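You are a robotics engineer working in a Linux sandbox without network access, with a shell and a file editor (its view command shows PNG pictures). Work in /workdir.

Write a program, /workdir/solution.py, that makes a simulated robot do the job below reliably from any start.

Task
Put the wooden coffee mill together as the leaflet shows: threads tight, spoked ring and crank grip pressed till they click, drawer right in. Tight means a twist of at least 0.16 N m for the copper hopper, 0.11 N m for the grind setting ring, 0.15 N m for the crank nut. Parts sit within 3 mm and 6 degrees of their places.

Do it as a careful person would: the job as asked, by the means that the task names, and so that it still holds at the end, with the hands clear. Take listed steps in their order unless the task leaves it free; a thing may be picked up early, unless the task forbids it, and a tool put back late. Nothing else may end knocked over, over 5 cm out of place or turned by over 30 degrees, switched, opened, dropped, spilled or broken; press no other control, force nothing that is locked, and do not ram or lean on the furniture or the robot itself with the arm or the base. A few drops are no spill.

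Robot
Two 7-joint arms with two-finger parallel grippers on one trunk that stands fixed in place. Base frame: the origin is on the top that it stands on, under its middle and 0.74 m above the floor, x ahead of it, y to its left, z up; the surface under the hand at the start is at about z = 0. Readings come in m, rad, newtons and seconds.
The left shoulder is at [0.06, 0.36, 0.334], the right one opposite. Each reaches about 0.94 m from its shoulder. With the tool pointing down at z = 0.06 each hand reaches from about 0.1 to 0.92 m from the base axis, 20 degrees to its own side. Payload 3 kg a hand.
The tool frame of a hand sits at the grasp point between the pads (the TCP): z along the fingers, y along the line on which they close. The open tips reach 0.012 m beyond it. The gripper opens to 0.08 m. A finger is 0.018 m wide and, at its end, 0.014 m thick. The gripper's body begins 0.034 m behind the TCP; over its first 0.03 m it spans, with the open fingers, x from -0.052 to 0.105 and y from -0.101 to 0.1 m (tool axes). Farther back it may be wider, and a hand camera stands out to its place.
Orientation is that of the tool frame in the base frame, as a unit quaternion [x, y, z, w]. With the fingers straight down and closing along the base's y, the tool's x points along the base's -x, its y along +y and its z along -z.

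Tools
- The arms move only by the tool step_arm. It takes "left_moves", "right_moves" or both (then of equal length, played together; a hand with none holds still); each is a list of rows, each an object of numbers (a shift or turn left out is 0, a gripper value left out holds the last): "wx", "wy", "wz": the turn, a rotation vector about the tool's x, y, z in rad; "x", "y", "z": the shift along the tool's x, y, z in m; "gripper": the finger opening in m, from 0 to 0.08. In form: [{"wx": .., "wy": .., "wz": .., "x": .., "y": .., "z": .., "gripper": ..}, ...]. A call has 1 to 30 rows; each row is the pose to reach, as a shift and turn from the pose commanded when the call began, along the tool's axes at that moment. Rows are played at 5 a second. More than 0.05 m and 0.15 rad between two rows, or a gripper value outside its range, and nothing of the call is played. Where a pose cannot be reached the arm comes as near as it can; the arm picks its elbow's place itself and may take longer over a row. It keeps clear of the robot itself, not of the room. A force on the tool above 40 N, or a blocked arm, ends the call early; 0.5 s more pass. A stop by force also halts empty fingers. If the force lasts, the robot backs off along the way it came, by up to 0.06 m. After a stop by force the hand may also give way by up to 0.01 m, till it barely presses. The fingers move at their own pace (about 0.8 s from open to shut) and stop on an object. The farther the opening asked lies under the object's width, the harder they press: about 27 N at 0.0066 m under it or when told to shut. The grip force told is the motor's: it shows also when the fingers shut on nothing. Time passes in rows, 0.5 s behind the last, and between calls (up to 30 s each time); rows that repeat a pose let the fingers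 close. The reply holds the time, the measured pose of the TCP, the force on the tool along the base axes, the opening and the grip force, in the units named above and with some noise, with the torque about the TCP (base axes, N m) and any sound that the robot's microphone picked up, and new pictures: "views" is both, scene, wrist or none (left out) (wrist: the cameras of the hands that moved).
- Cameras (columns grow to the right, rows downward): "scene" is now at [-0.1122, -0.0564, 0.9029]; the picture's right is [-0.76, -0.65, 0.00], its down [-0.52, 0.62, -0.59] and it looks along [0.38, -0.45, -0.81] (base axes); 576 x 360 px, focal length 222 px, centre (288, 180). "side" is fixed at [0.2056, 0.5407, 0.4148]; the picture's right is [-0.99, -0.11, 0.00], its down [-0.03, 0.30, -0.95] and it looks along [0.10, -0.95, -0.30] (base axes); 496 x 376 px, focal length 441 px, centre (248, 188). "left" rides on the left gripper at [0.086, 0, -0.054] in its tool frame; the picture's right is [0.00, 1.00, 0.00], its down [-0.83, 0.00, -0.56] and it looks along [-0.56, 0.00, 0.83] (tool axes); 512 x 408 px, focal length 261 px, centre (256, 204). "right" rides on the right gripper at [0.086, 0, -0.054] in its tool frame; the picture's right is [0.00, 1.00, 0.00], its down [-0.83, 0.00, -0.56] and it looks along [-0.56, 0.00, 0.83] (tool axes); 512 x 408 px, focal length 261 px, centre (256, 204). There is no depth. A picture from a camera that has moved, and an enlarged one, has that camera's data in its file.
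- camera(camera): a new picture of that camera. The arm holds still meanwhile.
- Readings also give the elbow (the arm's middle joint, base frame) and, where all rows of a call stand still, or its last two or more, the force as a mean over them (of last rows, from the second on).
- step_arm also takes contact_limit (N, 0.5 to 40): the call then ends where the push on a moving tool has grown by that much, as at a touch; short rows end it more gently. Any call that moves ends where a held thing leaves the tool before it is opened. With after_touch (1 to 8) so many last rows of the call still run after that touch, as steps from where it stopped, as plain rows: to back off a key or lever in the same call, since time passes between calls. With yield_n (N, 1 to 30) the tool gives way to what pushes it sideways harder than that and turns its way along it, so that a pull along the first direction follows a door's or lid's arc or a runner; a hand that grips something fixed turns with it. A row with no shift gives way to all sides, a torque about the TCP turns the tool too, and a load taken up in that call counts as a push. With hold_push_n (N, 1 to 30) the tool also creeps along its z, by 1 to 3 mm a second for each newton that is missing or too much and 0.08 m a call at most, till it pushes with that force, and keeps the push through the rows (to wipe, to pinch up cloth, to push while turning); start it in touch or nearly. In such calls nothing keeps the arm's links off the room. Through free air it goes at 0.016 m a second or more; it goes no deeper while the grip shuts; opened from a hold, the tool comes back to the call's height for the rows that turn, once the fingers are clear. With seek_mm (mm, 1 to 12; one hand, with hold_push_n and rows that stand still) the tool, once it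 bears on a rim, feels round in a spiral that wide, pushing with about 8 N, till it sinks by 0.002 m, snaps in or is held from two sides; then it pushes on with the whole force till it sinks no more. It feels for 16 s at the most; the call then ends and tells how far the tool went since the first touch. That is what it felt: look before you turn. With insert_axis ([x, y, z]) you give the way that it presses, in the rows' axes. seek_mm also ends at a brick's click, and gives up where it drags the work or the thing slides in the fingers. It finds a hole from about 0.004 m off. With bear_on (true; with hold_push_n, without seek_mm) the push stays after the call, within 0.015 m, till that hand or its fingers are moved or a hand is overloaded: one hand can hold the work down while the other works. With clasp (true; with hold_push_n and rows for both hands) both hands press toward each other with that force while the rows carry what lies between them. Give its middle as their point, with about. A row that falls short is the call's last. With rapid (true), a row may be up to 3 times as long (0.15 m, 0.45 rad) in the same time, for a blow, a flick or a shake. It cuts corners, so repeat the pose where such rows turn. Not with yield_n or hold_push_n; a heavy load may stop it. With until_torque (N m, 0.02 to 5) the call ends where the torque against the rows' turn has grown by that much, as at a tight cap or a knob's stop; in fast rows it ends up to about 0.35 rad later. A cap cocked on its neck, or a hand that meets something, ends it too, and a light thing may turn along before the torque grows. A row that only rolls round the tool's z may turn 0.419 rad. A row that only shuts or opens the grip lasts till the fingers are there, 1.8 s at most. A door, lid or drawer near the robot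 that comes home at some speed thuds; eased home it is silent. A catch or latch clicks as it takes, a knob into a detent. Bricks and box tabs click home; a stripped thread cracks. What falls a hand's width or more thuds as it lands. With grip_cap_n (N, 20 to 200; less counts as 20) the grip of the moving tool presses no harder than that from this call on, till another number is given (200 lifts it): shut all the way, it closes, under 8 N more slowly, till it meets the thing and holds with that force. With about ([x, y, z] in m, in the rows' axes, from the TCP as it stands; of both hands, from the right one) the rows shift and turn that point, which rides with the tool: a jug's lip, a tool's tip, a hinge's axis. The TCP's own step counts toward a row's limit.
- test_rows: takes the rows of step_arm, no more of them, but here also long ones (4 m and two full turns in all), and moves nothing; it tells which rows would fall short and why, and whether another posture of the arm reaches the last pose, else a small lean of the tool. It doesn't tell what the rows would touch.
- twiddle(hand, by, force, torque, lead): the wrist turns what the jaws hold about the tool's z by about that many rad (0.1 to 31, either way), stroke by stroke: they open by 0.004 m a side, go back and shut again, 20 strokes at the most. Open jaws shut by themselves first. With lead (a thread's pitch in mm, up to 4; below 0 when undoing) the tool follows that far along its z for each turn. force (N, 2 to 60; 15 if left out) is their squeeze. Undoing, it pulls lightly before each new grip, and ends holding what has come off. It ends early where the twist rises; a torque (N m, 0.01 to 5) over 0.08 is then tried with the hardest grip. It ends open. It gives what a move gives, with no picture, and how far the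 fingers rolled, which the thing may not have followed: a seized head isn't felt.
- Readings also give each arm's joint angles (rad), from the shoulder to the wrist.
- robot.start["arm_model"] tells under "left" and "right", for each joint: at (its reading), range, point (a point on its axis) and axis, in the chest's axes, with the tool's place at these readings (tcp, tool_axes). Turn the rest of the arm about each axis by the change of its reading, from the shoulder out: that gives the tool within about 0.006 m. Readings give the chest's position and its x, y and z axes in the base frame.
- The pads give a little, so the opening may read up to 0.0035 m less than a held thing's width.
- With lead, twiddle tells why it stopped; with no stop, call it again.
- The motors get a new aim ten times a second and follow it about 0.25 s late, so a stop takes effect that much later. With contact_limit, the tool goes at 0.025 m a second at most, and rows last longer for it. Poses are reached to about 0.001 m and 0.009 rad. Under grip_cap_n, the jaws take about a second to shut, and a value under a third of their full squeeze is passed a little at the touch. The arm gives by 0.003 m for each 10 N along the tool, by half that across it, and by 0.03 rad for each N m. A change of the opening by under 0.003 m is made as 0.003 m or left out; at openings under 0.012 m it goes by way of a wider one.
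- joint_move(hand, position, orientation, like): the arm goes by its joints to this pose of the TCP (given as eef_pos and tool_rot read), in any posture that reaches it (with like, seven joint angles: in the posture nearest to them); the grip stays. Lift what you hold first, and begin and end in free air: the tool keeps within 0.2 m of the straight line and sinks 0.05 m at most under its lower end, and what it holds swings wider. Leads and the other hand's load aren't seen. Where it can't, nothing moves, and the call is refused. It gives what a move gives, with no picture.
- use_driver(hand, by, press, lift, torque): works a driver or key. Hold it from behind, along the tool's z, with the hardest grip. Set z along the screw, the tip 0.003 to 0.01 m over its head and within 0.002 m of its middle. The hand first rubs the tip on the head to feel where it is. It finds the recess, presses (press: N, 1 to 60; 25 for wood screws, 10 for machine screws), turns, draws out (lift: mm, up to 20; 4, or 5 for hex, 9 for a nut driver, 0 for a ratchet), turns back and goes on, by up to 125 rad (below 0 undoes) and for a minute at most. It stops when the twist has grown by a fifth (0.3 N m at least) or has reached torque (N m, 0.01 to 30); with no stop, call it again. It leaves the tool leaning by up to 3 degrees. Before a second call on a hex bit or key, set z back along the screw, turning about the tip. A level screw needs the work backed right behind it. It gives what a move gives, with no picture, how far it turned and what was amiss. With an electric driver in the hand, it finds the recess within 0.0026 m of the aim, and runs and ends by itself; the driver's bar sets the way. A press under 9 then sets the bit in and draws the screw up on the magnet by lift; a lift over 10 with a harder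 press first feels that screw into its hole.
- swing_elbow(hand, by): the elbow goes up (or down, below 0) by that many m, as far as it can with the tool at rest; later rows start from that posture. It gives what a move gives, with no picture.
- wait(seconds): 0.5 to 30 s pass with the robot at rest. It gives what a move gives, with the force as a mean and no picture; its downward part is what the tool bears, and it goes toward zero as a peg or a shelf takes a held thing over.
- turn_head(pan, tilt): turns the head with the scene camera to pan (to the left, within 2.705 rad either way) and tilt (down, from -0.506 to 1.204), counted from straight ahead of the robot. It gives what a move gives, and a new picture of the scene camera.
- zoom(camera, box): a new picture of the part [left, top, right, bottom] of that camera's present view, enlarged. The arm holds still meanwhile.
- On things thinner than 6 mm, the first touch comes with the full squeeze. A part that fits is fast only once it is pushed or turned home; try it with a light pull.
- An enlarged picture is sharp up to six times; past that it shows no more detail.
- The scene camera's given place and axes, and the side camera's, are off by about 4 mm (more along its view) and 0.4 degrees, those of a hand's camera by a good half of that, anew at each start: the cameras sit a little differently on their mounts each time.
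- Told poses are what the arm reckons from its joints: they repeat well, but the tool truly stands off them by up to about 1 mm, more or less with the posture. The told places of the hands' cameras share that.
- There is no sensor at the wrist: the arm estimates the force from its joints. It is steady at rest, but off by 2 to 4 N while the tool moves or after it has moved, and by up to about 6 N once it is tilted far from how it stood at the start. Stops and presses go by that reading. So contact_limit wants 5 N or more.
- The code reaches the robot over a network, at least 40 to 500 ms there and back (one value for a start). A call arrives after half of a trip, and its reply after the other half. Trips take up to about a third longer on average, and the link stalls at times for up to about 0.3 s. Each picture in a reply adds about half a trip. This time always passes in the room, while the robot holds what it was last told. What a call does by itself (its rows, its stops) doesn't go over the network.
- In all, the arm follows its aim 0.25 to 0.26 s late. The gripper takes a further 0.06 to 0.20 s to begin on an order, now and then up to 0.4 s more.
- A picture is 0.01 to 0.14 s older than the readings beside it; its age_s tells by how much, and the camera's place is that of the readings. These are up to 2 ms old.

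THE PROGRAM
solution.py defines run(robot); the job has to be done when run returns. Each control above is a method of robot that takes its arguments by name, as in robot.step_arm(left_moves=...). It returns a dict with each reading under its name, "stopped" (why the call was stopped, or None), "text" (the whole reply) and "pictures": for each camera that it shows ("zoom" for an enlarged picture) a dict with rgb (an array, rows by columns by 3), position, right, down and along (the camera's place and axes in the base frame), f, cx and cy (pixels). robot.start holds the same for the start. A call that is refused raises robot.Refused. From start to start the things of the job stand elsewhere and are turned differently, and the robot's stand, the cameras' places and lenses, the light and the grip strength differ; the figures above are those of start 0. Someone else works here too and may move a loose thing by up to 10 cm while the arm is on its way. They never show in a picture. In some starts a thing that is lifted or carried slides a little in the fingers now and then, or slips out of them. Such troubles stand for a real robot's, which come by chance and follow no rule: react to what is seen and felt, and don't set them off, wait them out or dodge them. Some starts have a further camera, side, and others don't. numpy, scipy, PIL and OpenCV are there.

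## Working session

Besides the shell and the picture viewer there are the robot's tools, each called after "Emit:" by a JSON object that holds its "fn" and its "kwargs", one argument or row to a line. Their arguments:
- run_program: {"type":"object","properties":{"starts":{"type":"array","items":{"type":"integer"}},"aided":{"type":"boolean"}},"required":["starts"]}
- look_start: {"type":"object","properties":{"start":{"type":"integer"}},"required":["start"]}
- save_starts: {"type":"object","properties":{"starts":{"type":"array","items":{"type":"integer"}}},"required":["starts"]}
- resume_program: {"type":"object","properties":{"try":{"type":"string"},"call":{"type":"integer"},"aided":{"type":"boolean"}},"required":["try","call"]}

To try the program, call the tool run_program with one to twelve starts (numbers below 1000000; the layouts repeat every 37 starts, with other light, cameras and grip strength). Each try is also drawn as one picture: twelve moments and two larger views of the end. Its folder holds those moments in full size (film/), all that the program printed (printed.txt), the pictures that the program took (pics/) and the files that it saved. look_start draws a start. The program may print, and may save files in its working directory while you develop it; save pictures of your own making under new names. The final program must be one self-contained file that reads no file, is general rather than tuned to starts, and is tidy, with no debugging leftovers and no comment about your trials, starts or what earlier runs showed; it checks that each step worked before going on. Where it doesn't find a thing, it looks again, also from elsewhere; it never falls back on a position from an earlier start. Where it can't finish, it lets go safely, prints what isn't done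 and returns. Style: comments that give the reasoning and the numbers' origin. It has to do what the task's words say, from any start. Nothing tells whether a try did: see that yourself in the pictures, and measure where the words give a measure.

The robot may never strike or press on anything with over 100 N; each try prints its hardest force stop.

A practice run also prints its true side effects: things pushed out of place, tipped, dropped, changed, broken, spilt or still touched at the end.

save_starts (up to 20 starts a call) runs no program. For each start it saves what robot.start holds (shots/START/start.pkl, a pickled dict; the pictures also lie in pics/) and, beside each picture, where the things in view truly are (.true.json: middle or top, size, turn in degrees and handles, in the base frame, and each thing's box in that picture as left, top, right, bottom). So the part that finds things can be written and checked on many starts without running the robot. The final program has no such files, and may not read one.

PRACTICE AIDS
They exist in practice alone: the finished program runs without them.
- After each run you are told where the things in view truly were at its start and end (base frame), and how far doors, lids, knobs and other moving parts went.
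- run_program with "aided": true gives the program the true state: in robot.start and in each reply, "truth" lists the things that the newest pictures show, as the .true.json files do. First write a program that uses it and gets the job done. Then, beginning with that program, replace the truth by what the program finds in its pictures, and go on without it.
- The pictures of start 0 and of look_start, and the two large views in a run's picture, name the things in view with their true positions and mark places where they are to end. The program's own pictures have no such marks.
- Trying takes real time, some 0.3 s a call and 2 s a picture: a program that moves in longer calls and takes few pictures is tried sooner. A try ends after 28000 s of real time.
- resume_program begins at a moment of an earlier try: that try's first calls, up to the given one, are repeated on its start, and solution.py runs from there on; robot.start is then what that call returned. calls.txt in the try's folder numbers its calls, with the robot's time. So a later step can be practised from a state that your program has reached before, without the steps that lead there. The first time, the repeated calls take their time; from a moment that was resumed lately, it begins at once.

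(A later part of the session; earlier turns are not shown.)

```bash
cd /workdir && cat dev/src/10_geom.py dev/src/15_solids.py dev/src/20_parts.py
```

```text
import itertools
from types import SimpleNamespace

import cv2
import numpy as np
from scipy import ndimage
from scipy.optimize import least_squares
from scipy.spatial.transform import Rotation

# --------------------------------------------------------------------------------------
# Geometry. A pose is a 4 x 4 matrix; lengths are in metres, angles in radians.
# --------------------------------------------------------------------------------------
MM = 0.001
DEG = np.pi / 180
UP = np.array([0.0, 0.0, 1.0])


class Trouble(Exception):
    """A step did not work out; the message says what was seen or felt."""


def turn(axis, angle):
    """Rotation matrices about coordinate axis 0, 1 or 2, for any array of angles."""
    angle = np.asarray(angle, float)
    i, j = (axis + 1) % 3, (axis + 2) % 3
    rot = np.zeros(angle.shape + (3, 3))
    rot[..., axis, axis] = 1
    rot[..., i, i] = rot[..., j, j] = np.cos(angle)
    rot[..., j, i] = np.sin(angle)
    rot[..., i, j] = -np.sin(angle)
    return rot


def pose(place=(0, 0, 0), rot=np.eye(3)):
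    matrix = np.eye(4)
    matrix[:3, :3], matrix[:3, 3] = rot, place
    return matrix


def upright(x, y, z=0.0, yaw=0.0):
    return pose((x, y, z), turn(2, yaw))


def inverse(frame):
    return pose(-frame[:3, :3].T @ frame[:3, 3], frame[:3, :3].T)


def carry(frame, points):
    """Points given in a frame, expressed in that frame's parent."""
    return np.asarray(points, float) @ frame[:3, :3].T + frame[:3, 3]


def shifted(frame, by):
    return pose(frame[:3, 3] + by, frame[:3, :3])


def swung(frame, centre, rotvec):
    """The frame after a turn about a point."""
    rot = Rotation.from_rotvec(rotvec).as_matrix()
    return pose(centre + rot @ (frame[:3, 3] - centre), rot @ frame[:3, :3])


def rotvec_of(rot):
    return Rotation.from_matrix(rot).as_rotvec()


def wrap(angle, period=2 * np.pi):
    return (angle + period / 2) % period - period / 2


def yaw_of(frame):
    return np.arctan2(frame[1, 0], frame[0, 0])


def tilt_of(frame):
    return np.arccos(np.clip(frame[2, 2], -1, 1))


def norm(vectors):
    return np.linalg.norm(vectors, axis=-1)


def unit(vectors):
    return vectors / np.maximum(norm(vectors), 1e-12)[..., None]


def hand_rot(yaw, pitch=0.0):
    """Fingers down with the camera on the robot's side at yaw 0; pitch lifts the camera."""
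    return turn(2, yaw) @ turn(1, pitch) @ np.diag([-1.0, 1.0, -1.0])


def between(start, end, step, step_angle):
    """Evenly spaced poses on the straight way from start (left out) to end."""
    shift = end[:3, 3] - start[:3, 3]
    spin = rotvec_of(end[:3, :3] @ start[:3, :3].T)
    count = max(1, int(np.ceil(max(norm(shift) / step, norm(spin) / step_angle) - 1e-6)))
    return [shifted(swung(start, start[:3, 3], spin * k / count), shift * k / count)
            for k in range(1, count + 1)]


class Blocks:
    """Obstacles: boxes whose upright edges may be rounded, which covers cylinders too."""

    def __init__(self, blocks):
        """blocks: (pose of the middle, half sizes, rounding radius) each."""
        self.into = np.array([inverse(frame)[:3] for frame, _, _ in blocks])
        self.half = np.array([half for _, half, _ in blocks], float)
        self.round = np.array([radius for _, _, radius in blocks], float)

    def distance(self, points):
        """Distance from each point to the nearest block."""
        points = np.asarray(points)
        local = points.reshape(-1, 3) @ self.into[:, :, :3].reshape(-1, 3).T
        out = abs(local.reshape(-1, len(self.half), 3) + self.into[:, :, 3]) - self.half
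        side = np.hypot(np.maximum(out[..., 0], 0), np.maximum(out[..., 1], 0)) - self.round
        gap = np.hypot(np.maximum(side, 0), np.maximum(out[..., 2], 0))
        return gap.min(1).reshape(points.shape[:-1])


def box_block(frame, x, y, z):
    """The block that spans these ranges in a frame."""
    span = np.array([x, y, z], float)
    return frame @ pose(span.mean(1)), np.diff(span)[:, 0] / 2, 0.0


def round_block(frame, radius, z):
    return frame @ pose((0, 0, np.mean(z))), (0, 0, (z[1] - z[0]) / 2), radius


# --------------------------------------------------------------------------------------
# Shapes. A part is a few turned solids and bricks; from them come the edges that a camera
# should see and what they hide.
# --------------------------------------------------------------------------------------
class Lathe:
    """A turned solid, from its half section: (radius, height) in mm, anticlockwise."""
    AROUND = np.linspace(0, 2 * np.pi, 40, endpoint=False)

    def __init__(self, section, frame=np.eye(4), colour=None):
        self.frame, self.colour = frame, colour
        self.start = np.array(section, float) * MM
        self.run = np.roll(self.start, -1, 0) - self.start
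        self.normal = unit(self.run[:, ::-1] * (1, -1))
        before = np.roll(self.normal, 1, 0)
        # A bend of under 35 degrees stands for a smooth curve and draws no line.
        self.sharp = ((before * self.normal).sum(1) < np.cos(35 * DEG)) & (self.start[:, 0] > 0)
        self.outward = unit(before + self.normal)

    @staticmethod
    def spun(section, angles):
        """Section points (n, 2) turned to angles (n, m) or (m,)."""
        radius, height = section[:, :1], section[:, 1:]
        return np.stack(np.broadcast_arrays(radius * np.cos(angles), radius * np.sin(angles), height), -1)

    def edges(self, eye):
        """Points on rims and outlines, the edge's direction there, and the way out of the solid."""
        rims = self.spun(self.start[self.sharp], self.AROUND)
        parts = [(rims, np.cross(UP, rims), self.spun(self.outward[self.sharp], self.AROUND))]
        # An outline runs where the line of sight grazes the surface.
        counts = np.where(abs(self.normal[:, 0]) > 0.05, np.clip(norm(self.run) / 0.002, 1, 16), 0)
        side = np.repeat(np.arange(len(counts)), counts.astype(int))
        share = np.concatenate([(np.arange(n) + 0.5) / max(n, 1) for n in counts.astype(int)])
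        on, normal = self.start[side] + share[:, None] * self.run[side], self.normal[side]
        cosine = (on[:, 0] - normal[:, 1] * (eye[2] - on[:, 1]) / normal[:, 0]) / np.hypot(*eye[:2])
        real = (abs(cosine) < 1) & (on[:, 0] > 0)
        angles = np.arctan2(eye[1], eye[0]) + np.arccos(cosine[real])[:, None] * (1, -1)
        points, normals = self.spun(on[real], angles), self.spun(normal[real], angles)
        parts.append((points, np.cross(normals, points - eye), normals))
        return [np.vstack([part[k].reshape(-1, 3) for part in parts]) for k in range(3)]

    def hits(self, eye, rays):
        """For each ray, the share of its length at which it first meets the solid."""
        a, b = self.normal.T
        offset = (self.normal * self.start).sum(1) - b * eye[2]
        flat, rise = rays[:, :2], rays[:, 2:]
        square = a ** 2 * (flat ** 2).sum(1)[:, None] - (b * rise) ** 2
        linear = a ** 2 * (flat @ eye[:2])[:, None] + offset * b * rise
        root = np.sqrt(np.maximum(linear ** 2 - square * (a ** 2 * (eye[:2] @ eye[:2]) - offset ** 2), 0))
        share = (-linear + np.array([root, -root])) / np.where(square == 0, 1e-20, square)
        radius = np.hypot(eye[0] + share * rays[:, :1], eye[1] + share * rays[:, 1:2]) - self.start[:, 0]
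        height = eye[2] + share * rise - self.start[:, 1]
        along = (radius * self.run[:, 0] + height * self.run[:, 1]) / (self.run ** 2).sum(1)
        real = (abs(radius * a + height * b) < 1e-6) & (along >= 0) & (along <= 1) & (share > 0)
        return np.where(real, share, np.inf).min((0, 2))

    def skin(self):
        """Points all over the surface."""
        return self.spun(self.start + self.run / 2, self.AROUND[::2]).reshape(-1, 3)


class Brick:
    """A box that spans these x, y and z ranges (mm)."""

    def __init__(self, x, y, z, colour=None):
        span = np.array([x, y, z], float) * MM
        self.frame, self.colour = pose(span.mean(1)), colour
        self.half = np.diff(span)[:, 0] / 2

    def edges(self, eye):
        points, directions, outward = [], [], []
        for axis, signs in itertools.product(range(3), itertools.product((-1, 1), repeat=2)):
            count = int(np.clip(self.half[axis] / 0.001, 2, 22))
            corner = np.tile(np.insert(np.array(signs, float), axis, 0), (count, 1))
            outward.append(unit(corner))
            corner[:, axis] = (2 * np.arange(count) + 1) / count - 1
            points.append(corner * self.half)
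            directions.append(np.tile(np.eye(3)[axis], (count, 1)))
        return np.vstack(points), np.vstack(directions), np.vstack(outward)

    def hits(self, eye, rays):
        shares = (np.array([-self.half, self.half])[:, None] - eye) / np.where(rays == 0, 1e-20, rays)
        enter, leave = shares.min(0).max(1), shares.max(0).min(1)
        return np.where((enter < leave) & (leave > 0), np.maximum(enter, 0), np.inf)

    def skin(self):
        grid = np.array(list(itertools.product((-1, -0.6, -0.2, 0.2, 0.6, 1), repeat=3)))
        return grid[(abs(grid) == 1).sum(1) == 1] * self.half


class Ball:
    """A ball of this radius whose middle is at this height (mm)."""

    def __init__(self, radius, height, colour=None):
        self.radius, self.frame, self.colour = radius * MM, pose((0, 0, height * MM)), colour

    def edges(self, eye):
        across = unit(np.cross(eye, (0.3, 0.5, 0.8)))
        ring = np.c_[np.cos(Lathe.AROUND), np.sin(Lathe.AROUND)] @ [across, np.cross(unit(eye), across)]
        sine = self.radius / norm(eye)
        normals = ring * np.sqrt(1 - sine ** 2) + unit(eye) * sine
        return normals * self.radius, np.cross(ring, eye), normals

    def hits(self, eye, rays):
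        square, linear = (rays ** 2).sum(1), rays @ eye
        under = linear ** 2 - square * (eye @ eye - self.radius ** 2)
        return np.where(under > 0, (-linear - np.sqrt(abs(under))) / square, np.inf)

    def skin(self):
        return unit(Brick((-1, 1), (-1, 1), (-1, 1)).skin()) * self.radius


def hidden(eye, points, solids):
    """Which points lie behind one of the (solid, pose of its part) pairs."""
    behind = np.zeros(len(points), bool)
    for solid, frame in solids:
        into = inverse(frame @ solid.frame)
        behind |= solid.hits(carry(into, eye), (points - eye) @ into[:3, :3].T) < 0.999
    return behind



class Model:
    """The shape of a part. Its origin is under its middle as it stands upright."""

    def __init__(self, name, solids, bulk=None, round_=True):
        self.name, self.solids, self.round = name, solids, round_
        self.skin = np.vstack([carry(solid.frame, solid.skin()) for solid in solids])
        self.low, self.high = self.skin.min(0), self.skin.max(0)
        self.middle, self.size = (self.low + self.high) / 2, norm(self.high - self.low)
        self.radius, self.height = norm(self.skin[:, :2]).max(), self.high[2]
        if round_:
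            self.size = np.hypot(2 * self.radius, self.height)
        # As an obstacle it is a few blocks, as a load a few balls.
        self.bulk = bulk or [round_block(np.eye(4), self.radius, (0, self.height))]
        cells = np.unique(np.round(self.skin / 0.025), axis=0, return_inverse=True)[1].ravel()
        groups = [self.skin[cells == k] for k in range(cells.max() + 1)]
        self.balls = np.array([[*g.mean(0), norm(g - g.mean(0)).max() + MM] for g in groups])

    def blocks(self, frame):
        return [(frame @ middle, half, radius) for middle, half, radius in self.bulk]


def box(x, y, z):
    return box_block(np.eye(4), *np.array([x, y, z]) * MM)


def drum(radius, z, x=0):
    return round_block(pose((x * MM, 0, 0)), radius * MM, np.array(z) * MM)


def tube(inner, outer, low, high, chamfer=0.7):
    c = chamfer
    return [(inner + c, low), (outer - c, low), (outer, low + c), (outer, high - c),
            (outer - c, high), (inner + c, high), (inner, high - c), (inner, low + c)]


def lid(inner, outer, high, chamfer=0.7):
    """The chamfered top of a section, from the outside in."""
    return tube(inner, outer, 0, high, chamfer)[3:7]


def pin(radius, low, high, chamfer=0.7):
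    return [(radius, low), (radius, high - chamfer), (radius - chamfer, high), (0, high)]


# Colours as the cameras show them beside a table of TABLE_COLOUR.
TABLE_COLOUR = (200, 160, 108)
BLACK, GREY, STEEL, CREAM = (58, 50, 46), (88, 76, 66), (172, 148, 122), (205, 182, 148)
WALNUT, ROSEWOOD, BEECH = (120, 74, 38), (88, 52, 36), (170, 118, 64)
COPPER, BRASS, GREEN = (186, 92, 40), (196, 136, 44), (40, 112, 56)

# All sizes in mm, measured by laying these shapes on enlarged pictures of the parts.
# The mill opens to its -y. The drawer's knob is at its -y, the crank's hub is its origin.
MILL = Model("mill body", [
    Brick((-64.8, 64.8), (-64.8, 64.8), (0, 9.7), BLACK), Brick((-52, 52), (-52, 52), (63.5, 70), GREY),
    Brick((-52, -38.2), (-52, 52), (10, 63.5), WALNUT), Brick((38.2, 52), (-52, 52), (10, 63.5), WALNUT),
    Brick((-38.2, 38.2), (-52, 52), (48, 63.5), WALNUT), Brick((-38.2, 38.2), (40, 52), (10, 48), WALNUT),
    Lathe([(21.4, 70), (25.6, 70)] + lid(21.4, 25.6, 80, 1), colour=BRASS),
    Lathe([(0, 70), (4.5, 70), (0, 70.05)], colour=BLACK)]
    + [Lathe([(0, 70), (3.3, 70), (2.3, 71.4), (0, 72)], pose((x, y, 0)), BRASS)
       for x, y in itertools.product((-0.0433, 0.0433), repeat=2)],
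    [box((-65, 65), (-65, 65), (0, 10)), box((-52, 52), (-52, 52), (0, 70)), drum(25.6, (0, 80))], False)
DRAWER = Model("drawer", [
    Brick((-37, 37), (-32, 56.5), (0, 4), BEECH), Brick((-37, -33.3), (-32, 56.5), (0, 34.7), BEECH),
    Brick((33.3, 37), (-32, 56.5), (0, 34.7), BEECH), Brick((-37, 37), (52.8, 56.5), (0, 34.7), BEECH),
    Brick((-37, 37), (-32, -28.3), (0, 34.7), BEECH), Brick((-44, 44), (-37.7, -32), (0, 44), ROSEWOOD),
    Lathe([(0, 0), (4, 0), (4, 8.2), (9, 11.8), (9, 15.5), (5, 18.9), (0, 19.5)],
          pose((0, -0.0377, 0.019), turn(0, np.pi / 2)), BRASS)],
    [box((-37, 37), (-32, 57), (0, 35)), box((-44, 44), (-38, -32), (0, 44)),
     box((-9, 9), (-57, -38), (10, 28))], False)
BURR = Model("ring burr", [Lathe(tube(15, 21, 0, 20, 1), colour=GREY)])
SHAFT = Model("burr shaft", [
    Lathe([(0, 0), (3.3, 0), (4, 0.7), (4, 14), (13.8, 14), (13.8, 17.7), (6.6, 33.8), (0, 33.8)], colour=GREY),
    Lathe([(0, 33.8), (4, 33.8), (4, 103.5), (0, 103.5)], colour=STEEL),
    Brick((-2.65, 2.65), (-2.65, 2.65), (103.5, 112.5), STEEL),
    Lathe([(0, 112.5)] + pin(2.45, 112.5, 125, 0.9), colour=STEEL)],
    [drum(14, (0, 34)), drum(4, (0, 125))], False)
HOLDER = Model("shaft holder", [      # its origin is under the hole for the shaft
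    Brick((-30, 100), (-28, 28), (0, 16.2), BEECH),
    Lathe([(0, 16.2)] + pin(3.7, 16.2, 28, 0.3), pose((0.07, 0, 0)), BEECH)],
    [box((-30, 100), (-28, 28), (0, 16)), drum(4, (0, 28), 70)], False)
HOPPER = Model("copper hopper", [
    Lathe([(26, 0), (29.6, 0)] + lid(26, 29.6, 55) + [(26, 29), (18, 21.5), (18, 20.5), (26, 20.5)],
          colour=COPPER)])
SPOKED = Model("spoked ring", [
    Lathe([(22.1, 0), (25.6, 0), (25.6, 5), (28.9, 5), (29.6, 5.7)] + lid(22.1, 29.6, 12), colour=BLACK),
    Lathe(tube(7.3, 11.6, 3, 20), colour=BLACK)], [drum(29.6, (0, 12)), drum(11.6, (0, 20))])
BUSH = Model("bronze bush", [
    Lathe([(4.3, 0), (6.3, 0), (6.9, 0.6), (6.9, 15.2), (9.3, 15.2), (10, 15.9)] + lid(4.3, 10, 23),
          colour=COPPER)])
SETTING = Model("grind setting ring", [
    Lathe([(12, 0), (19.9, 0), (19.9, 15.5), (18.9, 16.2), (19.4, 16.8)] + lid(4.4, 19.4, 20)
          + [(4.4, 16), (12, 16)], colour=GREEN)])
SPACER = Model("crank spacer", [Lathe(tube(4.4, 10, 0, 9), colour=CREAM)])
CRANK_LENGTH = 0.072
CRANK = Model("crank", [
    Brick((-9, -3.25), (-9, 9), (0, 10), STEEL), Brick((3.25, 9), (-9, 9), (0, 10), STEEL),
    Brick((-3.25, 3.25), (-9, -3.25), (0, 10), STEEL), Brick((-3.25, 3.25), (3.25, 9), (0, 10), STEEL),
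    Brick((9, 66), (-6.7, 6.7), (1.2, 8.7), STEEL),
    Lathe([(0, 0), (9, 0), (9, 10)] + pin(3.5, 10, 23), pose((CRANK_LENGTH, 0, 0)), STEEL)],
    [box((-9, 81), (-9, 9), (0, 10)), drum(3.5, (0, 23), 72)], False)
NUT = Model("crank nut", [
    Lathe([(2.5, 0), (6.1, 0), (6.1, 4), (12.2, 4), (12.2, 13.5), (11.5, 14), (8.6, 14), (7.8, 15.6),
           (6.4, 16.9), (4.6, 17.8), (2.4, 18.3), (0, 18.5), (0, 12), (2.5, 12)], colour=BRASS)])
GRIP = Model("crank grip", [
    Lathe([(3.9, 0), (11.3, 0), (12, 0.7), (12, 15.2), (0, 15.2), (0, 13), (3.9, 13)], colour=ROSEWOOD),
    Ball(14.4, 23.5, ROSEWOOD)])


class Thing:
    """A part, and where it is believed to be (None: not known)."""

    def __init__(self, model, frame=None):
        self.model, self.frame = model, frame

    @property
    def middle(self):
        return carry(self.frame, self.model.middle)

    def __str__(self):
        return self.model.name
```

```bash
cd /workdir && cat dev/src/30_arm.py
```

```text
# --------------------------------------------------------------------------------------
# The arms. The controller knows nothing of the room, and a wall stands beside the right
# arm, so every move is first played through on a model made of balls.
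# --------------------------------------------------------------------------------------
# Points on the seven joint axes and the TCP with all joints at zero, from the shoulder:
# robot.start["arm_model"] turned back to zero. Joints 1, 3, 5, 7 turn about z, the rest
# about y; the left arm counts its z joints the other way round.
JOINT_POINTS = np.array([[0, 0, 0], [0, 0, 0], [0, 0, .316], [.0825, 0, .316], [0, 0, .7],
                         [0, 0, .7], [-.088, 0, .807], [-.088, 0, .907]])


def both_sides(balls):
    """The balls (x, y, z, radius, ...) and their mirror images in y."""
    return balls + [(x, -y, *rest) for x, y, *rest in balls if y]


# (x, y, z, radius, joint that carries it), in the same zero posture.
LINK_BALLS = np.array(both_sides([
    (0, .065, 0, .065, 0), (0, 0, .09, .068, 1), (0, 0, .16, .064, 1), (0, 0, .23, .064, 2),
    (.045, .03, .28, .06, 2), (.0825, .052, .316, .062, 2), (.04, .03, .365, .06, 3),
    (0, 0, .41, .062, 3), (0, 0, .47, .06, 4), (0, .04, .53, .052, 4), (0, .07, .59, .044, 4),
    (0, .075, .645, .044, 4), (0, .072, .7, .058, 4), (0, 0, .7, .058, 5),
    (-.045, .03, .7, .052, 5), (-.088, .02, .675, .054, 5), (-.088, 0, .725, .05, 5)]))
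UPPER_ARM = LINK_BALLS[:, 4] < 2
# The gripper in its tool frame, outlined in side views: flange, body, a box on its -x
# side, and the camera on its stalk.
HAND_BALLS = np.array(both_sides(
    [(0, 0, -.135, .048), (0, .065, -.118, .032), (0, .085, -.095, .022)]
    + [(0, y, -.054, .021) for y in np.linspace(0, .084, 8)]
    + [(0, y, -.08, .03) for y in np.linspace(0, .075, 4)]
    + [(-.037, .008, -.056, .019), (-.037, .008, -.074, .019), (.045, 0, -.092, .01),
       (.063, 0, -.083, .01), (.094, .005, -.067, .021)]))
# A finger, with y counted from its pad's face.
FINGER_BALLS = np.array([(x, .007, z, .0068) for x in (-.0035, .0035) for z in (.0055, -.003)]
                        + [(0, .014, -.014, .01), (0, .017, -.026, .011)])
FINGER_TIP = 0.012
OPEN = 0.08

ROW_SHIFT, ROW_TURN, MAX_ROWS = 0.04, 0.13, 30   # a little under what step_arm allows
JOINT_MARGIN = 0.06      # nearer to a limit the controller starts to swing the elbow out
TRAVEL_GAP = 0.02        # room kept round arm and load on the way
TRAVEL_FLOOR = 0.06      # loose parts may have been moved; the tallest is 55 mm


class Arm:
    def __init__(self, cell, side):
        self.cell, self.side = cell, side
        model = cell.robot.start["arm_model"][side]
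        self.shoulder = np.array(model["point"][0]) + cell.robot.start["chest position"]
        self.sign = np.where(np.arange(7) % 2, 1, np.sign(model["axis"][0][2]))
        self.low, self.high = np.array(model["range"]).T
        self.command = self.tool
        self.load = None          # the Thing in the fingers
        self.in_hand = None       # its pose in the tool frame
        self.hold = None          # how it was taken
        self.random = np.random.default_rng(0)

    # ---- readings ----
    def reading(self, name):
        return np.array(self.cell.reply[f"{self.side}_{name}"])

    @property
    def joints(self):
        return self.reading("joint angles")

    @property
    def tool(self):
        return pose(self.reading("eef_pos"), Rotation.from_quat(self.reading("tool_rot")).as_matrix())

    @property
    def width(self):
        return float(self.reading("width"))

    @property
    def other(self):
        return next(arm for arm in self.cell.arms if arm is not self)

    # ---- kinematics ----
    def frames(self, joints):
        """Rotations and places of the seven joints and the tool, for an array of postures."""
        angles = np.asarray(joints) * self.sign
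        rot, place = np.eye(3), np.broadcast_to(self.shoulder, angles.shape[:-1] + (3,))
        rots, places = [], []
        for k in range(7):
            rot = rot @ turn(1 if k % 2 else 2, angles[..., k])
            rots.append(rot)
            places.append(place)
            place = place + rot @ (JOINT_POINTS[k + 1] - JOINT_POINTS[k])
        return np.stack(rots + [rot], -3), np.stack(places + [place], -2)

    def tool_at(self, joints):
        rots, places = self.frames(joints)
        return pose(places[7], rots[7])

    def slack(self, joints):
        """How far the joint nearest to a limit is from it."""
        return np.minimum(joints - self.low, self.high - joints).min(-1)

    def postures(self, tool, count=120):
        """All postures that reach a pose, sampled along the last joint (closed form)."""
        q7 = np.linspace(self.low[6], self.high[6], count) * self.sign[6]
        rot6 = tool[:3, :3] @ turn(2, -q7)
        wrist = tool[:3, 3] - self.shoulder - rot6 @ (JOINT_POINTS[7] - JOINT_POINTS[5])
        upper, fore = JOINT_POINTS[3], JOINT_POINTS[5] - JOINT_POINTS[3]
        bend = (norm(wrist) ** 2 - upper @ upper - fore @ fore) / (2 * norm(upper) * norm(fore))
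        q7, rot6, wrist, bend = (a[abs(bend) < 1] for a in (q7, rot6, wrist, bend))
        q4 = np.arccos(bend) + np.arctan2(upper[0], upper[2]) - np.arctan2(fore[0], fore[2])
        # The line from shoulder to wrist, as forearm and wrist see it, gives joints 5 and 6.
        seen4 = turn(1, -q4) @ upper + fore
        seen6 = np.einsum("nji,nj->ni", rot6, wrist)
        ratio = seen4[:, 2] / np.hypot(seen6[:, 0], seen6[:, 2])
        found = []
        for flip6, flip2 in itertools.product((1, -1), repeat=2):
            q6 = flip6 * np.arccos(np.clip(ratio, -1, 1)) - np.arctan2(seen6[:, 0], seen6[:, 2])
            seen5 = np.einsum("nij,nj->ni", turn(1, q6), seen6)
            q5 = np.arctan2(seen4[:, 1], seen4[:, 0]) - np.arctan2(seen5[:, 1], seen5[:, 0])
            rot3 = rot6 @ turn(1, -q6) @ turn(2, -q5) @ turn(1, -q4)
            q1 = np.arctan2(flip2 * rot3[:, 1, 2], flip2 * rot3[:, 0, 2])
            q2 = flip2 * np.arccos(np.clip(rot3[:, 2, 2], -1, 1))
            q3 = np.arctan2(flip2 * rot3[:, 2, 1], -flip2 * rot3[:, 2, 0])
            middle6 = (self.low[5] + self.high[5]) / 2
            joints = np.c_[q1, q2, q3, q4, wrap(q5), wrap(q6 - middle6) + middle6, q7]
            found.append((joints * self.sign)[abs(ratio) < 1])
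        joints = np.vstack(found)
        return joints[self.slack(joints) > JOINT_MARGIN]

    def follow(self, joints, tools):
        """The postures that step_arm goes through: it takes the smallest joint steps.

        Works on several first postures at once. Gives (poses, postures, 7), and for each
        first posture whether the way stays reachable and off the joint limits."""
        joints, way = np.atleast_2d(joints), []
        good = np.ones(len(joints), bool)
        for tool in tools:
            before = joints
            for _ in range(2):
                rots, places = self.frames(joints)
                axes = np.where((np.arange(7) % 2)[:, None], rots[:, :7, :, 1], rots[:, :7, :, 2])
                jacobian = np.concatenate([np.cross(axes, places[:, 7:] - places[:, :7]), axes], 2)
                jacobian *= self.sign[:, None]
                spin = np.cross(rots[:, 7], tool[:3, :3], axisa=1, axisb=0).sum(1) / 2
                error = np.c_[tool[:3, 3] - places[:, 7], spin]
                gram = jacobian.transpose(0, 2, 1) @ jacobian + 1e-5 * np.eye(6)
                joints = joints + (jacobian @ np.linalg.solve(gram, error[..., None]))[..., 0]
            good &= (norm(error) < 0.004) & (abs(joints - before).max(1) < 0.25)
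            good &= self.slack(joints) > JOINT_MARGIN / 2
            way.append(joints)
        return np.array(way), good

    # ---- room ----
    def hand_balls(self, opening, loaded=True):
        fingers = FINGER_BALLS + (0, opening / 2, 0, 0)
        balls = [HAND_BALLS, fingers, fingers * (1, -1, 1, 1)]
        if loaded and self.load is not None:
            own = self.load.model.balls
            balls.append(np.c_[carry(self.in_hand, own[:, :3]), own[:, 3]])
        return np.vstack(balls)

    def balls(self, joints, hand):
        """Centres of the link balls and of the hand's balls for an array of postures."""
        rots, places = self.frames(joints)
        owner = LINK_BALLS[:, 4].astype(int)
        links = places[..., owner, :] + np.einsum("...nij,nj->...ni", rots[..., owner, :, :],
                                                  LINK_BALLS[:, :3] - JOINT_POINTS[owner])
        return links, places[..., 7:, :] + hand[:, :3] @ np.swapaxes(rots[..., 7, :, :], -1, -2)

    def link_gap(self, joints, blocks, with_other=True):
        """Room between the links and the obstacles, and between the hand and the robot."""
        hand = self.hand_balls(OPEN)
        links, tips = self.balls(joints, hand)
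        radii = LINK_BALLS[:, 3]
        gap = (blocks.distance(links[..., ~UPPER_ARM, :]) - radii[~UPPER_ARM]).min(-1)
        pairs = [(tips, hand[:, 3], links[..., UPPER_ARM, :], radii[UPPER_ARM])]
        if with_other:
            far_hand = self.other.hand_balls(OPEN)
            pairs.append((np.concatenate([links, tips], -2), np.r_[radii, hand[:, 3]],
                          np.vstack(self.other.balls(self.other.joints, far_hand)),
                          np.r_[radii, far_hand[:, 3]]))
        for mine, my_radii, theirs, their_radii in pairs:
            square = ((mine ** 2).sum(-1)[..., :, None] + (theirs ** 2).sum(-1)[..., None, :]
                      - 2 * mine @ np.swapaxes(theirs, -1, -2))
            apart = np.sqrt(np.maximum(square, 0)) - my_radii[:, None] - their_radii
            gap = np.minimum(gap, apart.min((-1, -2)))
        return gap

    def hand_gap(self, tools, blocks, opening, loaded=False):
        """Room between the hand and the obstacles at each of these tool poses."""
        hand, tools = self.hand_balls(opening, loaded), np.asarray(tools)
        centres = hand[:, :3] @ np.swapaxes(tools[..., :3, :3], -1, -2) + tools[..., None, :3, 3]
        return (blocks.distance(centres) - hand[:, 3]).min(-1)

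    def lowest(self, tools, opening):
        """The height of the hand's lowest point over these tool poses."""
        hand, tools = self.hand_balls(opening, False), np.asarray(tools)
        return (tools[:, 2, :3] @ hand[:, :3].T + tools[:, 2, 3:] - hand[:, 3]).min()

    def travel_gaps(self, joints, blocks):
        """Room round the links, round the hand, and above the height of loose parts."""
        hand = self.hand_balls(self.width)
        tips = self.balls(joints, hand)[1]
        return np.stack([self.link_gap(joints, blocks), (blocks.distance(tips) - hand[:, 3]).min(-1),
                         (tips[..., 2] - hand[:, 3]).min(-1) - TRAVEL_FLOOR + TRAVEL_GAP], -1)

    # ---- straight moves ----
    def play(self, tools, opening=None, **options):
        """Plays poses as step_arm rows; opening is one value or one for each pose."""
        rows = []
        for tool, gap in zip(tools, np.broadcast_to(opening, len(tools))):
            step = inverse(self.command) @ tool
            values = np.r_[step[:3, 3], rotvec_of(step[:3, :3])].round(6)
            rows.append(dict(zip(("x", "y", "z", "wx", "wy", "wz"), values.tolist())))
            if gap is not None:
                rows[-1]["gripper"] = float(np.clip(gap, 0, OPEN))
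        reply = self.cell.call("step_arm", **{f"{self.side}_moves": rows}, **options)
        self.expect(tools[-1], reply["stopped"])
        return reply

    def expect(self, command, stopped=False):
        """Keeps track of the commanded pose, from which rows count.

        Each move lands up to half a millimetre off at random; counting from the reading
        instead would add the last move's error to the next."""
        error = inverse(command) @ self.tool
        self.command = command.copy()
        if stopped or norm(error[:3, 3]) > 4 * MM:
            self.command[:3, 3] = self.tool[:3, 3]
        if norm(rotvec_of(error[:3, :3])) > 0.02:
            self.command[:3, :3] = self.tool[:3, :3]

    def line(self, tool, step=ROW_SHIFT, opening=None, **options):
        """Goes straight to a pose; tells whether it got there without a stop."""
        tools = between(self.command, tool, step, ROW_TURN)
        return not any(self.play(tools[k:k + MAX_ROWS], opening, **options)["stopped"]
                       for k in range(0, len(tools), MAX_ROWS))

    def rise(self, height, step=ROW_SHIFT):
        return self.line(shifted(self.command, height * UP), step)

    def fingers(self, opening, **options):
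        return self.play([self.command], opening, **options)

    def putting(self, point, place):
        """The command that brings a point of the load to a place without turning the tool.

        The tool's turn is a little off, too, but stays as it is while none is asked for."""
        return pose(place - self.tool[:3, :3] @ carry(self.in_hand, point), self.command[:3, :3])

    # ---- travel ----
    def route(self, goal, blocks):
        """Postures between which straight joint moves keep clear (two random trees that meet)."""
        start = self.joints
        ends = np.array([start, goal])
        end_gaps = self.travel_gaps(ends, blocks) - 0.002

        def free_part(a, b):
            way = np.linspace(a, b, int(abs(b - a).max() / 0.04) + 2)
            # A move may begin or end nearer to things than it should pass them.
            wanted = (end_gaps + 0.03 * norm(way[:, None] - ends)[..., None]).min(1)
            short = self.travel_gaps(way, blocks) < np.minimum(wanted, TRAVEL_GAP)
            blocked = np.flatnonzero(short.any(1))
            return (True, b) if not len(blocked) else (False, way[max(blocked[0] - 3, 0)])

        if free_part(start, goal)[0]:
            return [goal]
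        trees = [[(start, None)], [(goal, None)]]
        for attempt in range(900):
            spread = 0.35 + attempt / 400
            aim = start + (goal - start) * self.random.random() + self.random.normal(0, spread, 7)
            aim = np.clip(aim, self.low + 0.16, self.high - 0.16)
            tips = {}
            for k in (attempt % 2, 1 - attempt % 2):
                near = min(trees[k], key=lambda node: norm(node[0] - aim))
                met, aim = free_part(near[0], aim)
                tips[k] = (aim, near)
                if norm(aim - near[0]) > 0.1:
                    trees[k].append(tips[k])
            if met:
                break
        else:
            return None
        halves = [[], []]
        for k, node in tips.items():
            while node:
                halves[k].append(node[0])
                node = node[1]
        way = halves[0][::-1] + halves[1][1:]
        for _ in range(40):      # cut corners
            if len(way) > 2:
                k = self.random.integers(1, len(way) - 1)
                nearer = (way[k - 1] + way[k + 1]) / 2
                nearer = nearer + (way[k] - nearer) * self.random.uniform(0.3, 0.9)
                if free_part(way[k - 1], way[k + 1])[0]:
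                    del way[k]
                elif free_part(way[k - 1], nearer)[0] and free_part(nearer, way[k + 1])[0]:
                    way[k] = nearer
        return way[1:]

    def joint_line(self, goal):
        """A straight move in the joints, in pieces that joint_move takes as they are."""
        start = self.joints
        places = self.frames(np.linspace(start, goal, 15))[1][:, 7]
        bulge = norm(places - np.linspace(places[0], places[-1], 15)).max()
        if bulge > 0.12 or places[:, 2].min() < min(places[0, 2], places[-1, 2]) - 0.03:
            return self.joint_line((start + goal) / 2) and self.joint_line(goal)
        tool = self.tool_at(goal)
        try:
            reply = self.cell.call("joint_move", hand=self.side, position=tool[:3, 3].tolist(),
                                   orientation=Rotation.from_matrix(tool[:3, :3]).as_quat().tolist(),
                                   like=goal.tolist())
        except self.cell.robot.Refused:
            if abs(goal - start).max() > 0.3:
                return self.joint_line((start + goal) / 2) and self.joint_line(goal)
            # Over so short a way the elbow stays near its planned place with rows as well.
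            return self.line(tool) and norm(self.tool[:3, 3] - tool[:3, 3]) < 4 * MM
        self.expect(tool, reply["stopped"])
        return not reply["stopped"]

    def travel(self, goal):
        """Goes to a posture through free air."""
        way = self.route(goal, self.cell.blocks())
        if way is None:
            raise Trouble(f"no free way for the {self.side} arm")
        for joints in way:
            if not self.joint_line(joints):
                raise Trouble(f"the {self.side} arm was stopped on its way")

    def strain(self, joints):
        """A cost for postures: near a limit, twisted, or with the elbow hanging out."""
        near_limit = np.maximum(0.3 - np.minimum(joints - self.low, self.high - joints), 0)
        elbow = self.frames(joints)[1][..., 3, 2]
        return (8 * (near_limit ** 2).sum(-1) / 0.3 + 0.25 * abs(joints[..., [0, 2, 4]]).sum(-1)
                + 6 * np.maximum(0.52 - elbow, 0))

    def best_posture(self, tools, blocks, with_other=True):
        """The cheapest posture at the first pose from which step_arm can go through the rest.

        Gives (cost, posture), or None."""
        # The last pose is mostly the hardest to reach, so the search runs backwards from it.
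        joints = self.postures(tools[-1])
        if len(joints):
            joints = joints[self.link_gap(joints, blocks, with_other) > TRAVEL_GAP / 2]
        if not len(joints):
            return None
        joints = joints[np.argsort(self.strain(joints))][:60]
        joints = joints[::1 + len(joints) // 16]
        back = [tools[-1]]
        for tool in tools[-2::-1]:
            back += between(back[-1], tool, 0.012, 0.06)
        way, good = self.follow(joints, back)
        if not good.any():
            return None
        way = way[:, good]
        gap = self.link_gap(way[::-3], blocks, with_other).min(0)
        cost = (self.strain(way).max(0) + 0.25 * norm(way[-1] - self.joints)
                + 30 * np.maximum(0.04 - gap, 0))
        cost[gap < TRAVEL_GAP / 2] = np.inf
        best = np.argmin(cost)
        return (cost[best], way[-1, best]) if np.isfinite(cost[best]) else None
```

```bash
cd /workdir && cat dev/src/40_vision.py dev/src/50_cell.py
```

```text
# --------------------------------------------------------------------------------------
# Seeing. There is no depth, so a part is placed by laying its shape's edges on the edges
# in the picture.
# --------------------------------------------------------------------------------------
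class Picture:
    def __init__(self, shot, camera, fingers=(), tool=None):
        self.rgb = shot["rgb"]
        self.focal, self.centre = shot["f"], np.array([shot["cx"], shot["cy"]])
        self.camera = camera        # pose: x right, y down, z along the view
        self.fingers = list(fingers)
        self.screens = list(fingers)    # (solid, pose) pairs known to stand in the view
        self.tool = tool
        self.size = np.array(self.rgb.shape[1::-1])
        # In logarithms an edge is as strong in shade as in light; the 30 tames dark grain.
        self.tone = np.log(self.rgb.astype(np.float32) + 30)
        self.blurs, self.slopes = {}, {}

    @property
    def eye(self):
        return self.camera[:3, 3]

    def project(self, points):
        local = (points - self.eye) @ self.camera[:3, :3]
        return self.centre + self.focal * local[..., :2] / np.maximum(local[..., 2:], 1e-3)

    def motion(self, points, shifts):
        """How the points' pixels move when the points move by small shifts."""
        return (self.project(points + shifts * 1e-5) - self.project(points)) * 1e5

    def shows(self, pixels, border=2):
        return ((pixels > border) & (pixels < self.size - border)).all(-1)

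    def pixel_size(self, point):
        return (point - self.eye) @ self.camera[:3, 2] / self.focal

    def blurred(self, sigma):
        sigma = max(0.75, round(sigma * 2) / 2)
        if sigma not in self.blurs:
            self.blurs[sigma] = cv2.GaussianBlur(self.tone, (0, 0), sigma)
        return self.blurs[sigma]

    def slope(self, sigma):
        """Per pixel, the edge strength (0 to 1) times the cosine and sine of twice its direction."""
        sigma = max(0.75, round(sigma * 2) / 2)
        if sigma not in self.slopes:
            gx, gy = (cv2.Sobel(self.blurred(sigma), -1, k, 1 - k) * (sigma + 0.7) / 8 for k in (1, 0))
            pair = np.stack([(gx * gx - gy * gy).sum(2), 2 * (gx * gy).sum(2)], -1)
            power = norm(pair)[..., None]
            self.slopes[sigma] = pair / (power + FAINT_EDGE ** 2)
        return self.slopes[sigma]

    def outline(self, model, frame, screens=()):
        """The visible edge points of a part (in its own frame) and their normals in the picture."""
        found = []
        for solid in model.solids:
            points, directions, outward = solid.edges(carry(inverse(frame @ solid.frame), self.eye))
            rot = solid.frame[:3, :3].T
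            found.append((carry(solid.frame, points), directions @ rot, outward @ rot))
        own, directions, outward = (np.vstack(arrays) for arrays in zip(*found))
        points = carry(frame, own)
        keep = self.shows(self.project(points)) & (points[:, 2] > -0.002)
        solids = [(solid, frame) for solid in model.solids] + list(screens) + self.screens
        keep[keep] = ~hidden(self.eye, carry(frame, own + 0.0003 * outward)[keep], solids)
        along = unit(self.motion(points[keep], unit(directions[keep]) @ frame[:3, :3].T))
        return own[keep], along[:, ::-1] * (1, -1)

    def nearest_edges(self, pixels, normals, reach):
        """Along each normal: how far off the best edge lies (px), and its strength (0 to 1)."""
        sigma = reach / 5
        steps = np.linspace(-reach, reach, 21)
        where = (pixels[:, None] + steps[:, None] * normals[:, None] - 0.5).astype(np.float32)
        strip = cv2.remap(self.blurred(sigma), where[..., 0], where[..., 1], cv2.INTER_CUBIC,
                          borderMode=cv2.BORDER_REPLICATE)
        slope = norm(np.gradient(strip, steps, axis=1)) * (max(sigma, 0.75) + 0.7)
        left, middle, right = slope[:, :-2], slope[:, 1:-1], slope[:, 2:]
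        appeal = np.where((middle >= left) & (middle > right), np.sqrt(middle), 0)
        best = (appeal * np.exp(-1.5 * (steps[1:-1] / reach) ** 2)).argmax(1)
        rows = np.arange(len(best))
        left, middle, right, appeal = (a[rows, best] for a in (left, middle, right, appeal))
        vertex = np.clip((right - left) / (2 * (2 * middle - left - right) + 1e-9), -1, 1)
        strength = (appeal > 0) * middle ** 2 / (middle ** 2 + FAINT_EDGE ** 2)
        return steps[best + 1] + vertex * (steps[1] - steps[0]), strength

    def agreement(self, pixels, normals, sigma):
        """How well edges of the right direction run through these pixels (0 to 1 each)."""
        index = np.clip(pixels, 0, self.size - 1).astype(int)
        pair = self.slope(sigma)[index[..., 1], index[..., 0]]
        return np.maximum(pair[..., 0] * (normals[..., 0] ** 2 - normals[..., 1] ** 2)
                          + pair[..., 1] * 2 * normals[..., 0] * normals[..., 1], 0)


FAINT_EDGE = 0.05       # an edge of this slope counts half: well above wood grain and noise



def nudged(frame, axes, change):
    """The frame after a small shift and turn (six numbers) along and about the given axes."""
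    rot = axes[:3, :3]
    return shifted(swung(frame, axes[:3, 3], rot @ change[3:]), rot @ change[:3])


def adjust(sightings, place, spread, reaches, guess=0.0):
    """Finds the numbers that lay the outlines best on the pictures' edges.

    sightings: (picture, model) pairs. place(numbers): the pose for each of them. spread: how
    far from zero each number is expected (0: it is fixed). reaches: how far an edge is
    looked for in each round. Gives the numbers, how well each is known, and the share of
    the outlines that found an edge."""
    spread = np.asarray(spread, float)
    free, numbers = np.flatnonzero(spread), np.zeros(len(spread)) + guess
    for reach in reaches:
        outlines = [picture.outline(model, frame)
                    for (picture, model), frame in zip(sightings, place(numbers))]
        used = [k for k, (own, _) in enumerate(outlines) if len(own)]
        if not used:
            return numbers, spread, 0.0
        for _ in range(3):
            frames = place(numbers)
            moved = [place(numbers + 1e-5 * np.eye(len(spread))[k]) for k in free]
            rows, gaps, weights, close = [], [], [], []
            for k in used:
                picture, (own, normals) = sightings[k][0], outlines[k]
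                pixels = picture.project(carry(frames[k], own))
                grain = picture.pixel_size(carry(frames[k], own.mean(0)))
                span = max(reach / grain, 2.5)
                gap, strength = picture.nearest_edges(pixels, normals, span)
                rows.append(np.array([((picture.project(carry(other[k], own)) - pixels) * normals).sum(1)
                                      for other in moved]).T * 1e5)
                gaps.append(gap)
                # Neighbouring points share their errors, so one counts as good to a quarter
                # of a millimetre or one pixel only.
                weights.append(strength / (1 + (gap / (0.4 * span)) ** 2) ** 2
                               / max(0.25 * MM / grain, 1) ** 2)
                close.append(strength * (abs(gap) < max(0.35 * MM / grain, 1.2)))
            rows, gaps, weights = np.vstack(rows), np.concatenate(gaps), np.concatenate(weights)
            normal = rows.T @ (rows * weights[:, None]) + np.diag(spread[free] ** -2)
            numbers[free] += np.linalg.solve(normal, rows.T @ (weights * gaps)
                                             - numbers[free] / spread[free] ** 2)
    known = np.zeros(len(spread))
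    known[free] = np.sqrt(np.diag(np.linalg.inv(normal)))
    return numbers, known, float(np.concatenate(close).mean())


def best_shift(picture, items, axes, reach, step):
    """Tries shifts on a grid in the plane of two axes; gives the best one and its score."""
    ticks = np.arange(-int(reach / step), int(reach / step) + 1) * step
    shifts = np.array(list(itertools.product(ticks, repeat=len(axes)))) @ axes
    outlines = [picture.outline(model, frame) for model, frame in items]
    points = np.vstack([carry(frame, own) for (_, frame), (own, _) in zip(items, outlines)])
    if len(points) < 8:
        return np.zeros(3), 0.0
    every = slice(None, None, 1 + len(points) // 250)
    normals = np.vstack([normals for _, normals in outlines])[every]
    pixels = picture.project(points[every] + shifts[:, None])
    sigma = 0.45 * step / picture.pixel_size(points.mean(0))
    scores = (picture.agreement(pixels, normals, sigma) * picture.shows(pixels)).mean(1)
    return shifts[scores.argmax()], scores.max()


def fit(pictures, items, axes, spread, reach=2 * MM):
    """Moves (model, pose) items as one till they fit the pictures.

    Gives the change as a pose to put before theirs, and the share of edges found."""
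    sightings = [(picture, model) for picture in pictures for model, _ in items]

    def place(numbers):
        change = nudged(np.eye(4), axes, numbers)
        return [change @ frame for _ in pictures for _, frame in items]

    numbers, _, share = adjust(sightings, place, spread, reach * np.array([1, 0.5, 0.25]))
    return nudged(np.eye(4), axes, numbers), share


# --------------------------------------------------------------------------------------
# The cell: the robot, its hand cameras, and what is known of the room.
# --------------------------------------------------------------------------------------
# What a finger hides, with y counted from its pad's face: the pad and the knuckle.
FINGER_SCREENS = [Brick((-9.5, 9.5), (-0.5, 15), (-9, 12.5)), Brick((-11, 11), (2, 28), (-40, -8))]
# A hand camera is off by a good half of 4 mm and 0.4 degrees.
CAMERA_SPREAD = [2.5 * MM] * 3 + [0.25 * DEG] * 3
ARM_ERROR = 0.7 * MM        # the tool stands off its told place by up to 1 mm
GOOD_FIT = 0.55             # share of an outline that has to lie on edges; right fits give 0.7 up


def told_camera(shot):
    u, _, v = np.linalg.svd(np.c_[shot["right"], shot["down"], shot["along"]])
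    return pose(shot["position"], u @ v)


class Cell:
    def __init__(self, robot):
        self.robot, self.reply = robot, robot.start
        self.arms = self.left, self.right = Arm(self, "left"), Arm(self, "right")
        self.things = {model: Thing(model) for model in (
            MILL, HOLDER, DRAWER, BURR, SHAFT, HOPPER, SPOKED, BUSH, SETTING, SPACER, CRANK, NUT, GRIP)}
        self.mill = self.things[MILL]
        self.fitted = {self.mill: np.eye(4)}      # what is on the mill, with its pose there
        self.lens = {arm: robot.start["pictures"][arm.side] for arm in self.arms}
        self.mount = {arm: inverse(arm.tool) @ told_camera(self.lens[arm]) for arm in self.arms}
        self.mount_error = {}
        self.fixtures = []

    def call(self, name, **arguments):
        reply = getattr(self.robot, name)(**arguments)
        if "left_eef_pos" in reply:
            self.reply = reply
        return reply

    def standing(self, without=()):
        """The things whose place is known and which are in no hand."""
        return [thing for thing in self.things.values() if thing.frame is not None
                and thing not in without and all(thing is not arm.load for arm in self.arms)]

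    def blocks(self, without=(), table=True):
        blocks = [box_block(np.eye(4), (-1, 2), (-2, 2), (-1, 0))] if table else []
        for thing in self.standing(without):
            blocks += thing.model.blocks(thing.frame)
        return Blocks(blocks + self.fixtures)

    def set_mill(self, frame):
        for thing, on_mill in self.fitted.items():
            thing.frame = frame @ on_mill

    def assembly(self):
        return [(thing.model, thing.frame) for thing in self.fitted]

    # ---- hand cameras ----
    def look(self, arm, point, size):
        """An enlarged picture from a hand camera that spans size round a point."""
        error = self.mount_error.get(arm, np.eye(4))
        whole = Picture(self.lens[arm], arm.tool @ self.mount[arm] @ error)
        half = whole.size / 2 * np.clip(size / whole.pixel_size(point) / whole.size[1], 1 / 6, 1)
        middle = np.clip(whole.project(point), half, whole.size - half)
        box = np.r_[middle - half, middle + half].round().astype(int).tolist()
        shot = self.call("zoom", camera=arm.side, box=box)["pictures"]["zoom"]
        tool = told_camera(shot) @ inverse(self.mount[arm])
        fingers = [(solid, tool @ upright(0, 0, 0, side) @ pose((0, arm.width / 2, 0)))
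                   for solid in FINGER_SCREENS for side in (0, np.pi)]
        return Picture(shot, told_camera(shot) @ error, fingers, tool)

    def screen(self, picture, subjects, arm):
        """Lets the other things hide what lies behind them in a picture."""
        others = [(thing.model, thing.frame) for thing in self.standing(subjects)]
        if arm.load is not None and arm.load not in subjects:
            others.append((arm.load.model, picture.tool @ arm.in_hand))
        picture.screens = picture.fingers + [
            (solid, frame) for model, frame in others for solid in model.solids
            if picture.shows(picture.project(carry(frame, model.skin))).any()]

    def calibrate(self, arm):
        """Finds how the camera truly sits on the hand, from three looks at the mill.

        Only the last joint turns between them, so the arm's own error stays the same."""
        top, blocks = carry(self.mill.frame, (0, 0, MILL.height)), self.blocks()
        outward = np.arctan2(*(top - arm.shoulder)[1::-1])
        views = []
        for lean in (0, -0.35, 0.35, -0.6, 0.6):
            # The camera's axis meets the tool's 73 mm beyond the fingers; a little farther is safer.
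            joints = arm.postures(pose(top, hand_rot(outward, lean)) @ pose((0, 0, -0.095)))
            joints = joints[np.argsort(arm.strain(joints))][:40:4]
            rolled = np.repeat(joints[:, None], 9, 1)
            rolled[..., 6] = np.linspace(-2, 2, 9)
            clear = [arm.travel_gaps(way, blocks).min() > TRAVEL_GAP for way in rolled]
            if any(clear):
                views = rolled[np.argmax(clear), ::4]
                break
        if not len(views):
            raise Trouble(f"the {arm.side} hand cannot get above the mill")
        pictures, seen = [], []
        for joints in views if arm.joints[6] < 0 else views[::-1]:
            arm.travel(joints)
            pictures.append(self.look(arm, top, 0.17))
            self.screen(pictures[-1], self.fitted, arm)
            seen.append(self.search(pictures[-1], self.assembly(), 0.012, 6 * DEG))
        mill = self.mill.frame

        def place(numbers):
            back = inverse(nudged(np.eye(4), np.eye(4), numbers[:6]))
            return [picture.camera @ back @ inverse(picture.camera) @ nudged(mill, mill, numbers[6:])
                    for picture in pictures]

        # The first guess comes from the three single fits, the last from all edges together.
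        spread = np.r_[CAMERA_SPREAD, 0.02, 0.02, ARM_ERROR, 0, 0, 0.2]
        marks = MILL.skin[::20]

        def misses(scaled):
            return np.r_[np.ravel([picture.project(carry(frame, marks)) - picture.project(carry(change @ mill, marks))
                                   for picture, frame, (change, _) in zip(pictures, place(scaled * spread), seen)]), scaled]

        guess = least_squares(misses, np.zeros(12)).x * spread
        numbers, _, share = adjust([(picture, MILL) for picture in pictures], place, spread,
                                   (1.2 * MM, 0.6 * MM, 0.4 * MM), guess)
        if share < GOOD_FIT:
            raise Trouble(f"the {arm.side} camera does not show the mill where it should be")
        self.mount_error[arm] = nudged(np.eye(4), np.eye(4), numbers[:6])
        self.set_mill(nudged(mill, mill, numbers[6:]))

    def search(self, picture, items, reach, yaw_reach):
        """Finds items that stand up to reach off on the table, and are turned by up to yaw_reach."""
        model, frame = items[0]
        middle = carry(frame, model.middle)
        step = np.clip(reach / 12, 0.8 * MM, 2.5 * MM)
        turns = int(yaw_reach * model.size / 2 / (1.5 * step))
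        tries = []
        for yaw in np.linspace(-yaw_reach, yaw_reach, 2 * turns + 1) if turns else [0.0]:
            change = swung(np.eye(4), middle, yaw * UP)
            shift, score = best_shift(picture, [(m, change @ f) for m, f in items], np.eye(3)[:2], reach, step)
            tries.append((score, shifted(change, shift)))
        coarse = max(tries, key=lambda found: found[0])[1]
        fine, share = fit([picture], [(m, coarse @ f) for m, f in items], pose(carry(coarse, middle)),
                          [3 * MM, 3 * MM, ARM_ERROR, 0, 0, min(yaw_reach, 0.1)], max(1.5 * step, 1.5 * MM))
        return fine @ coarse, share
```

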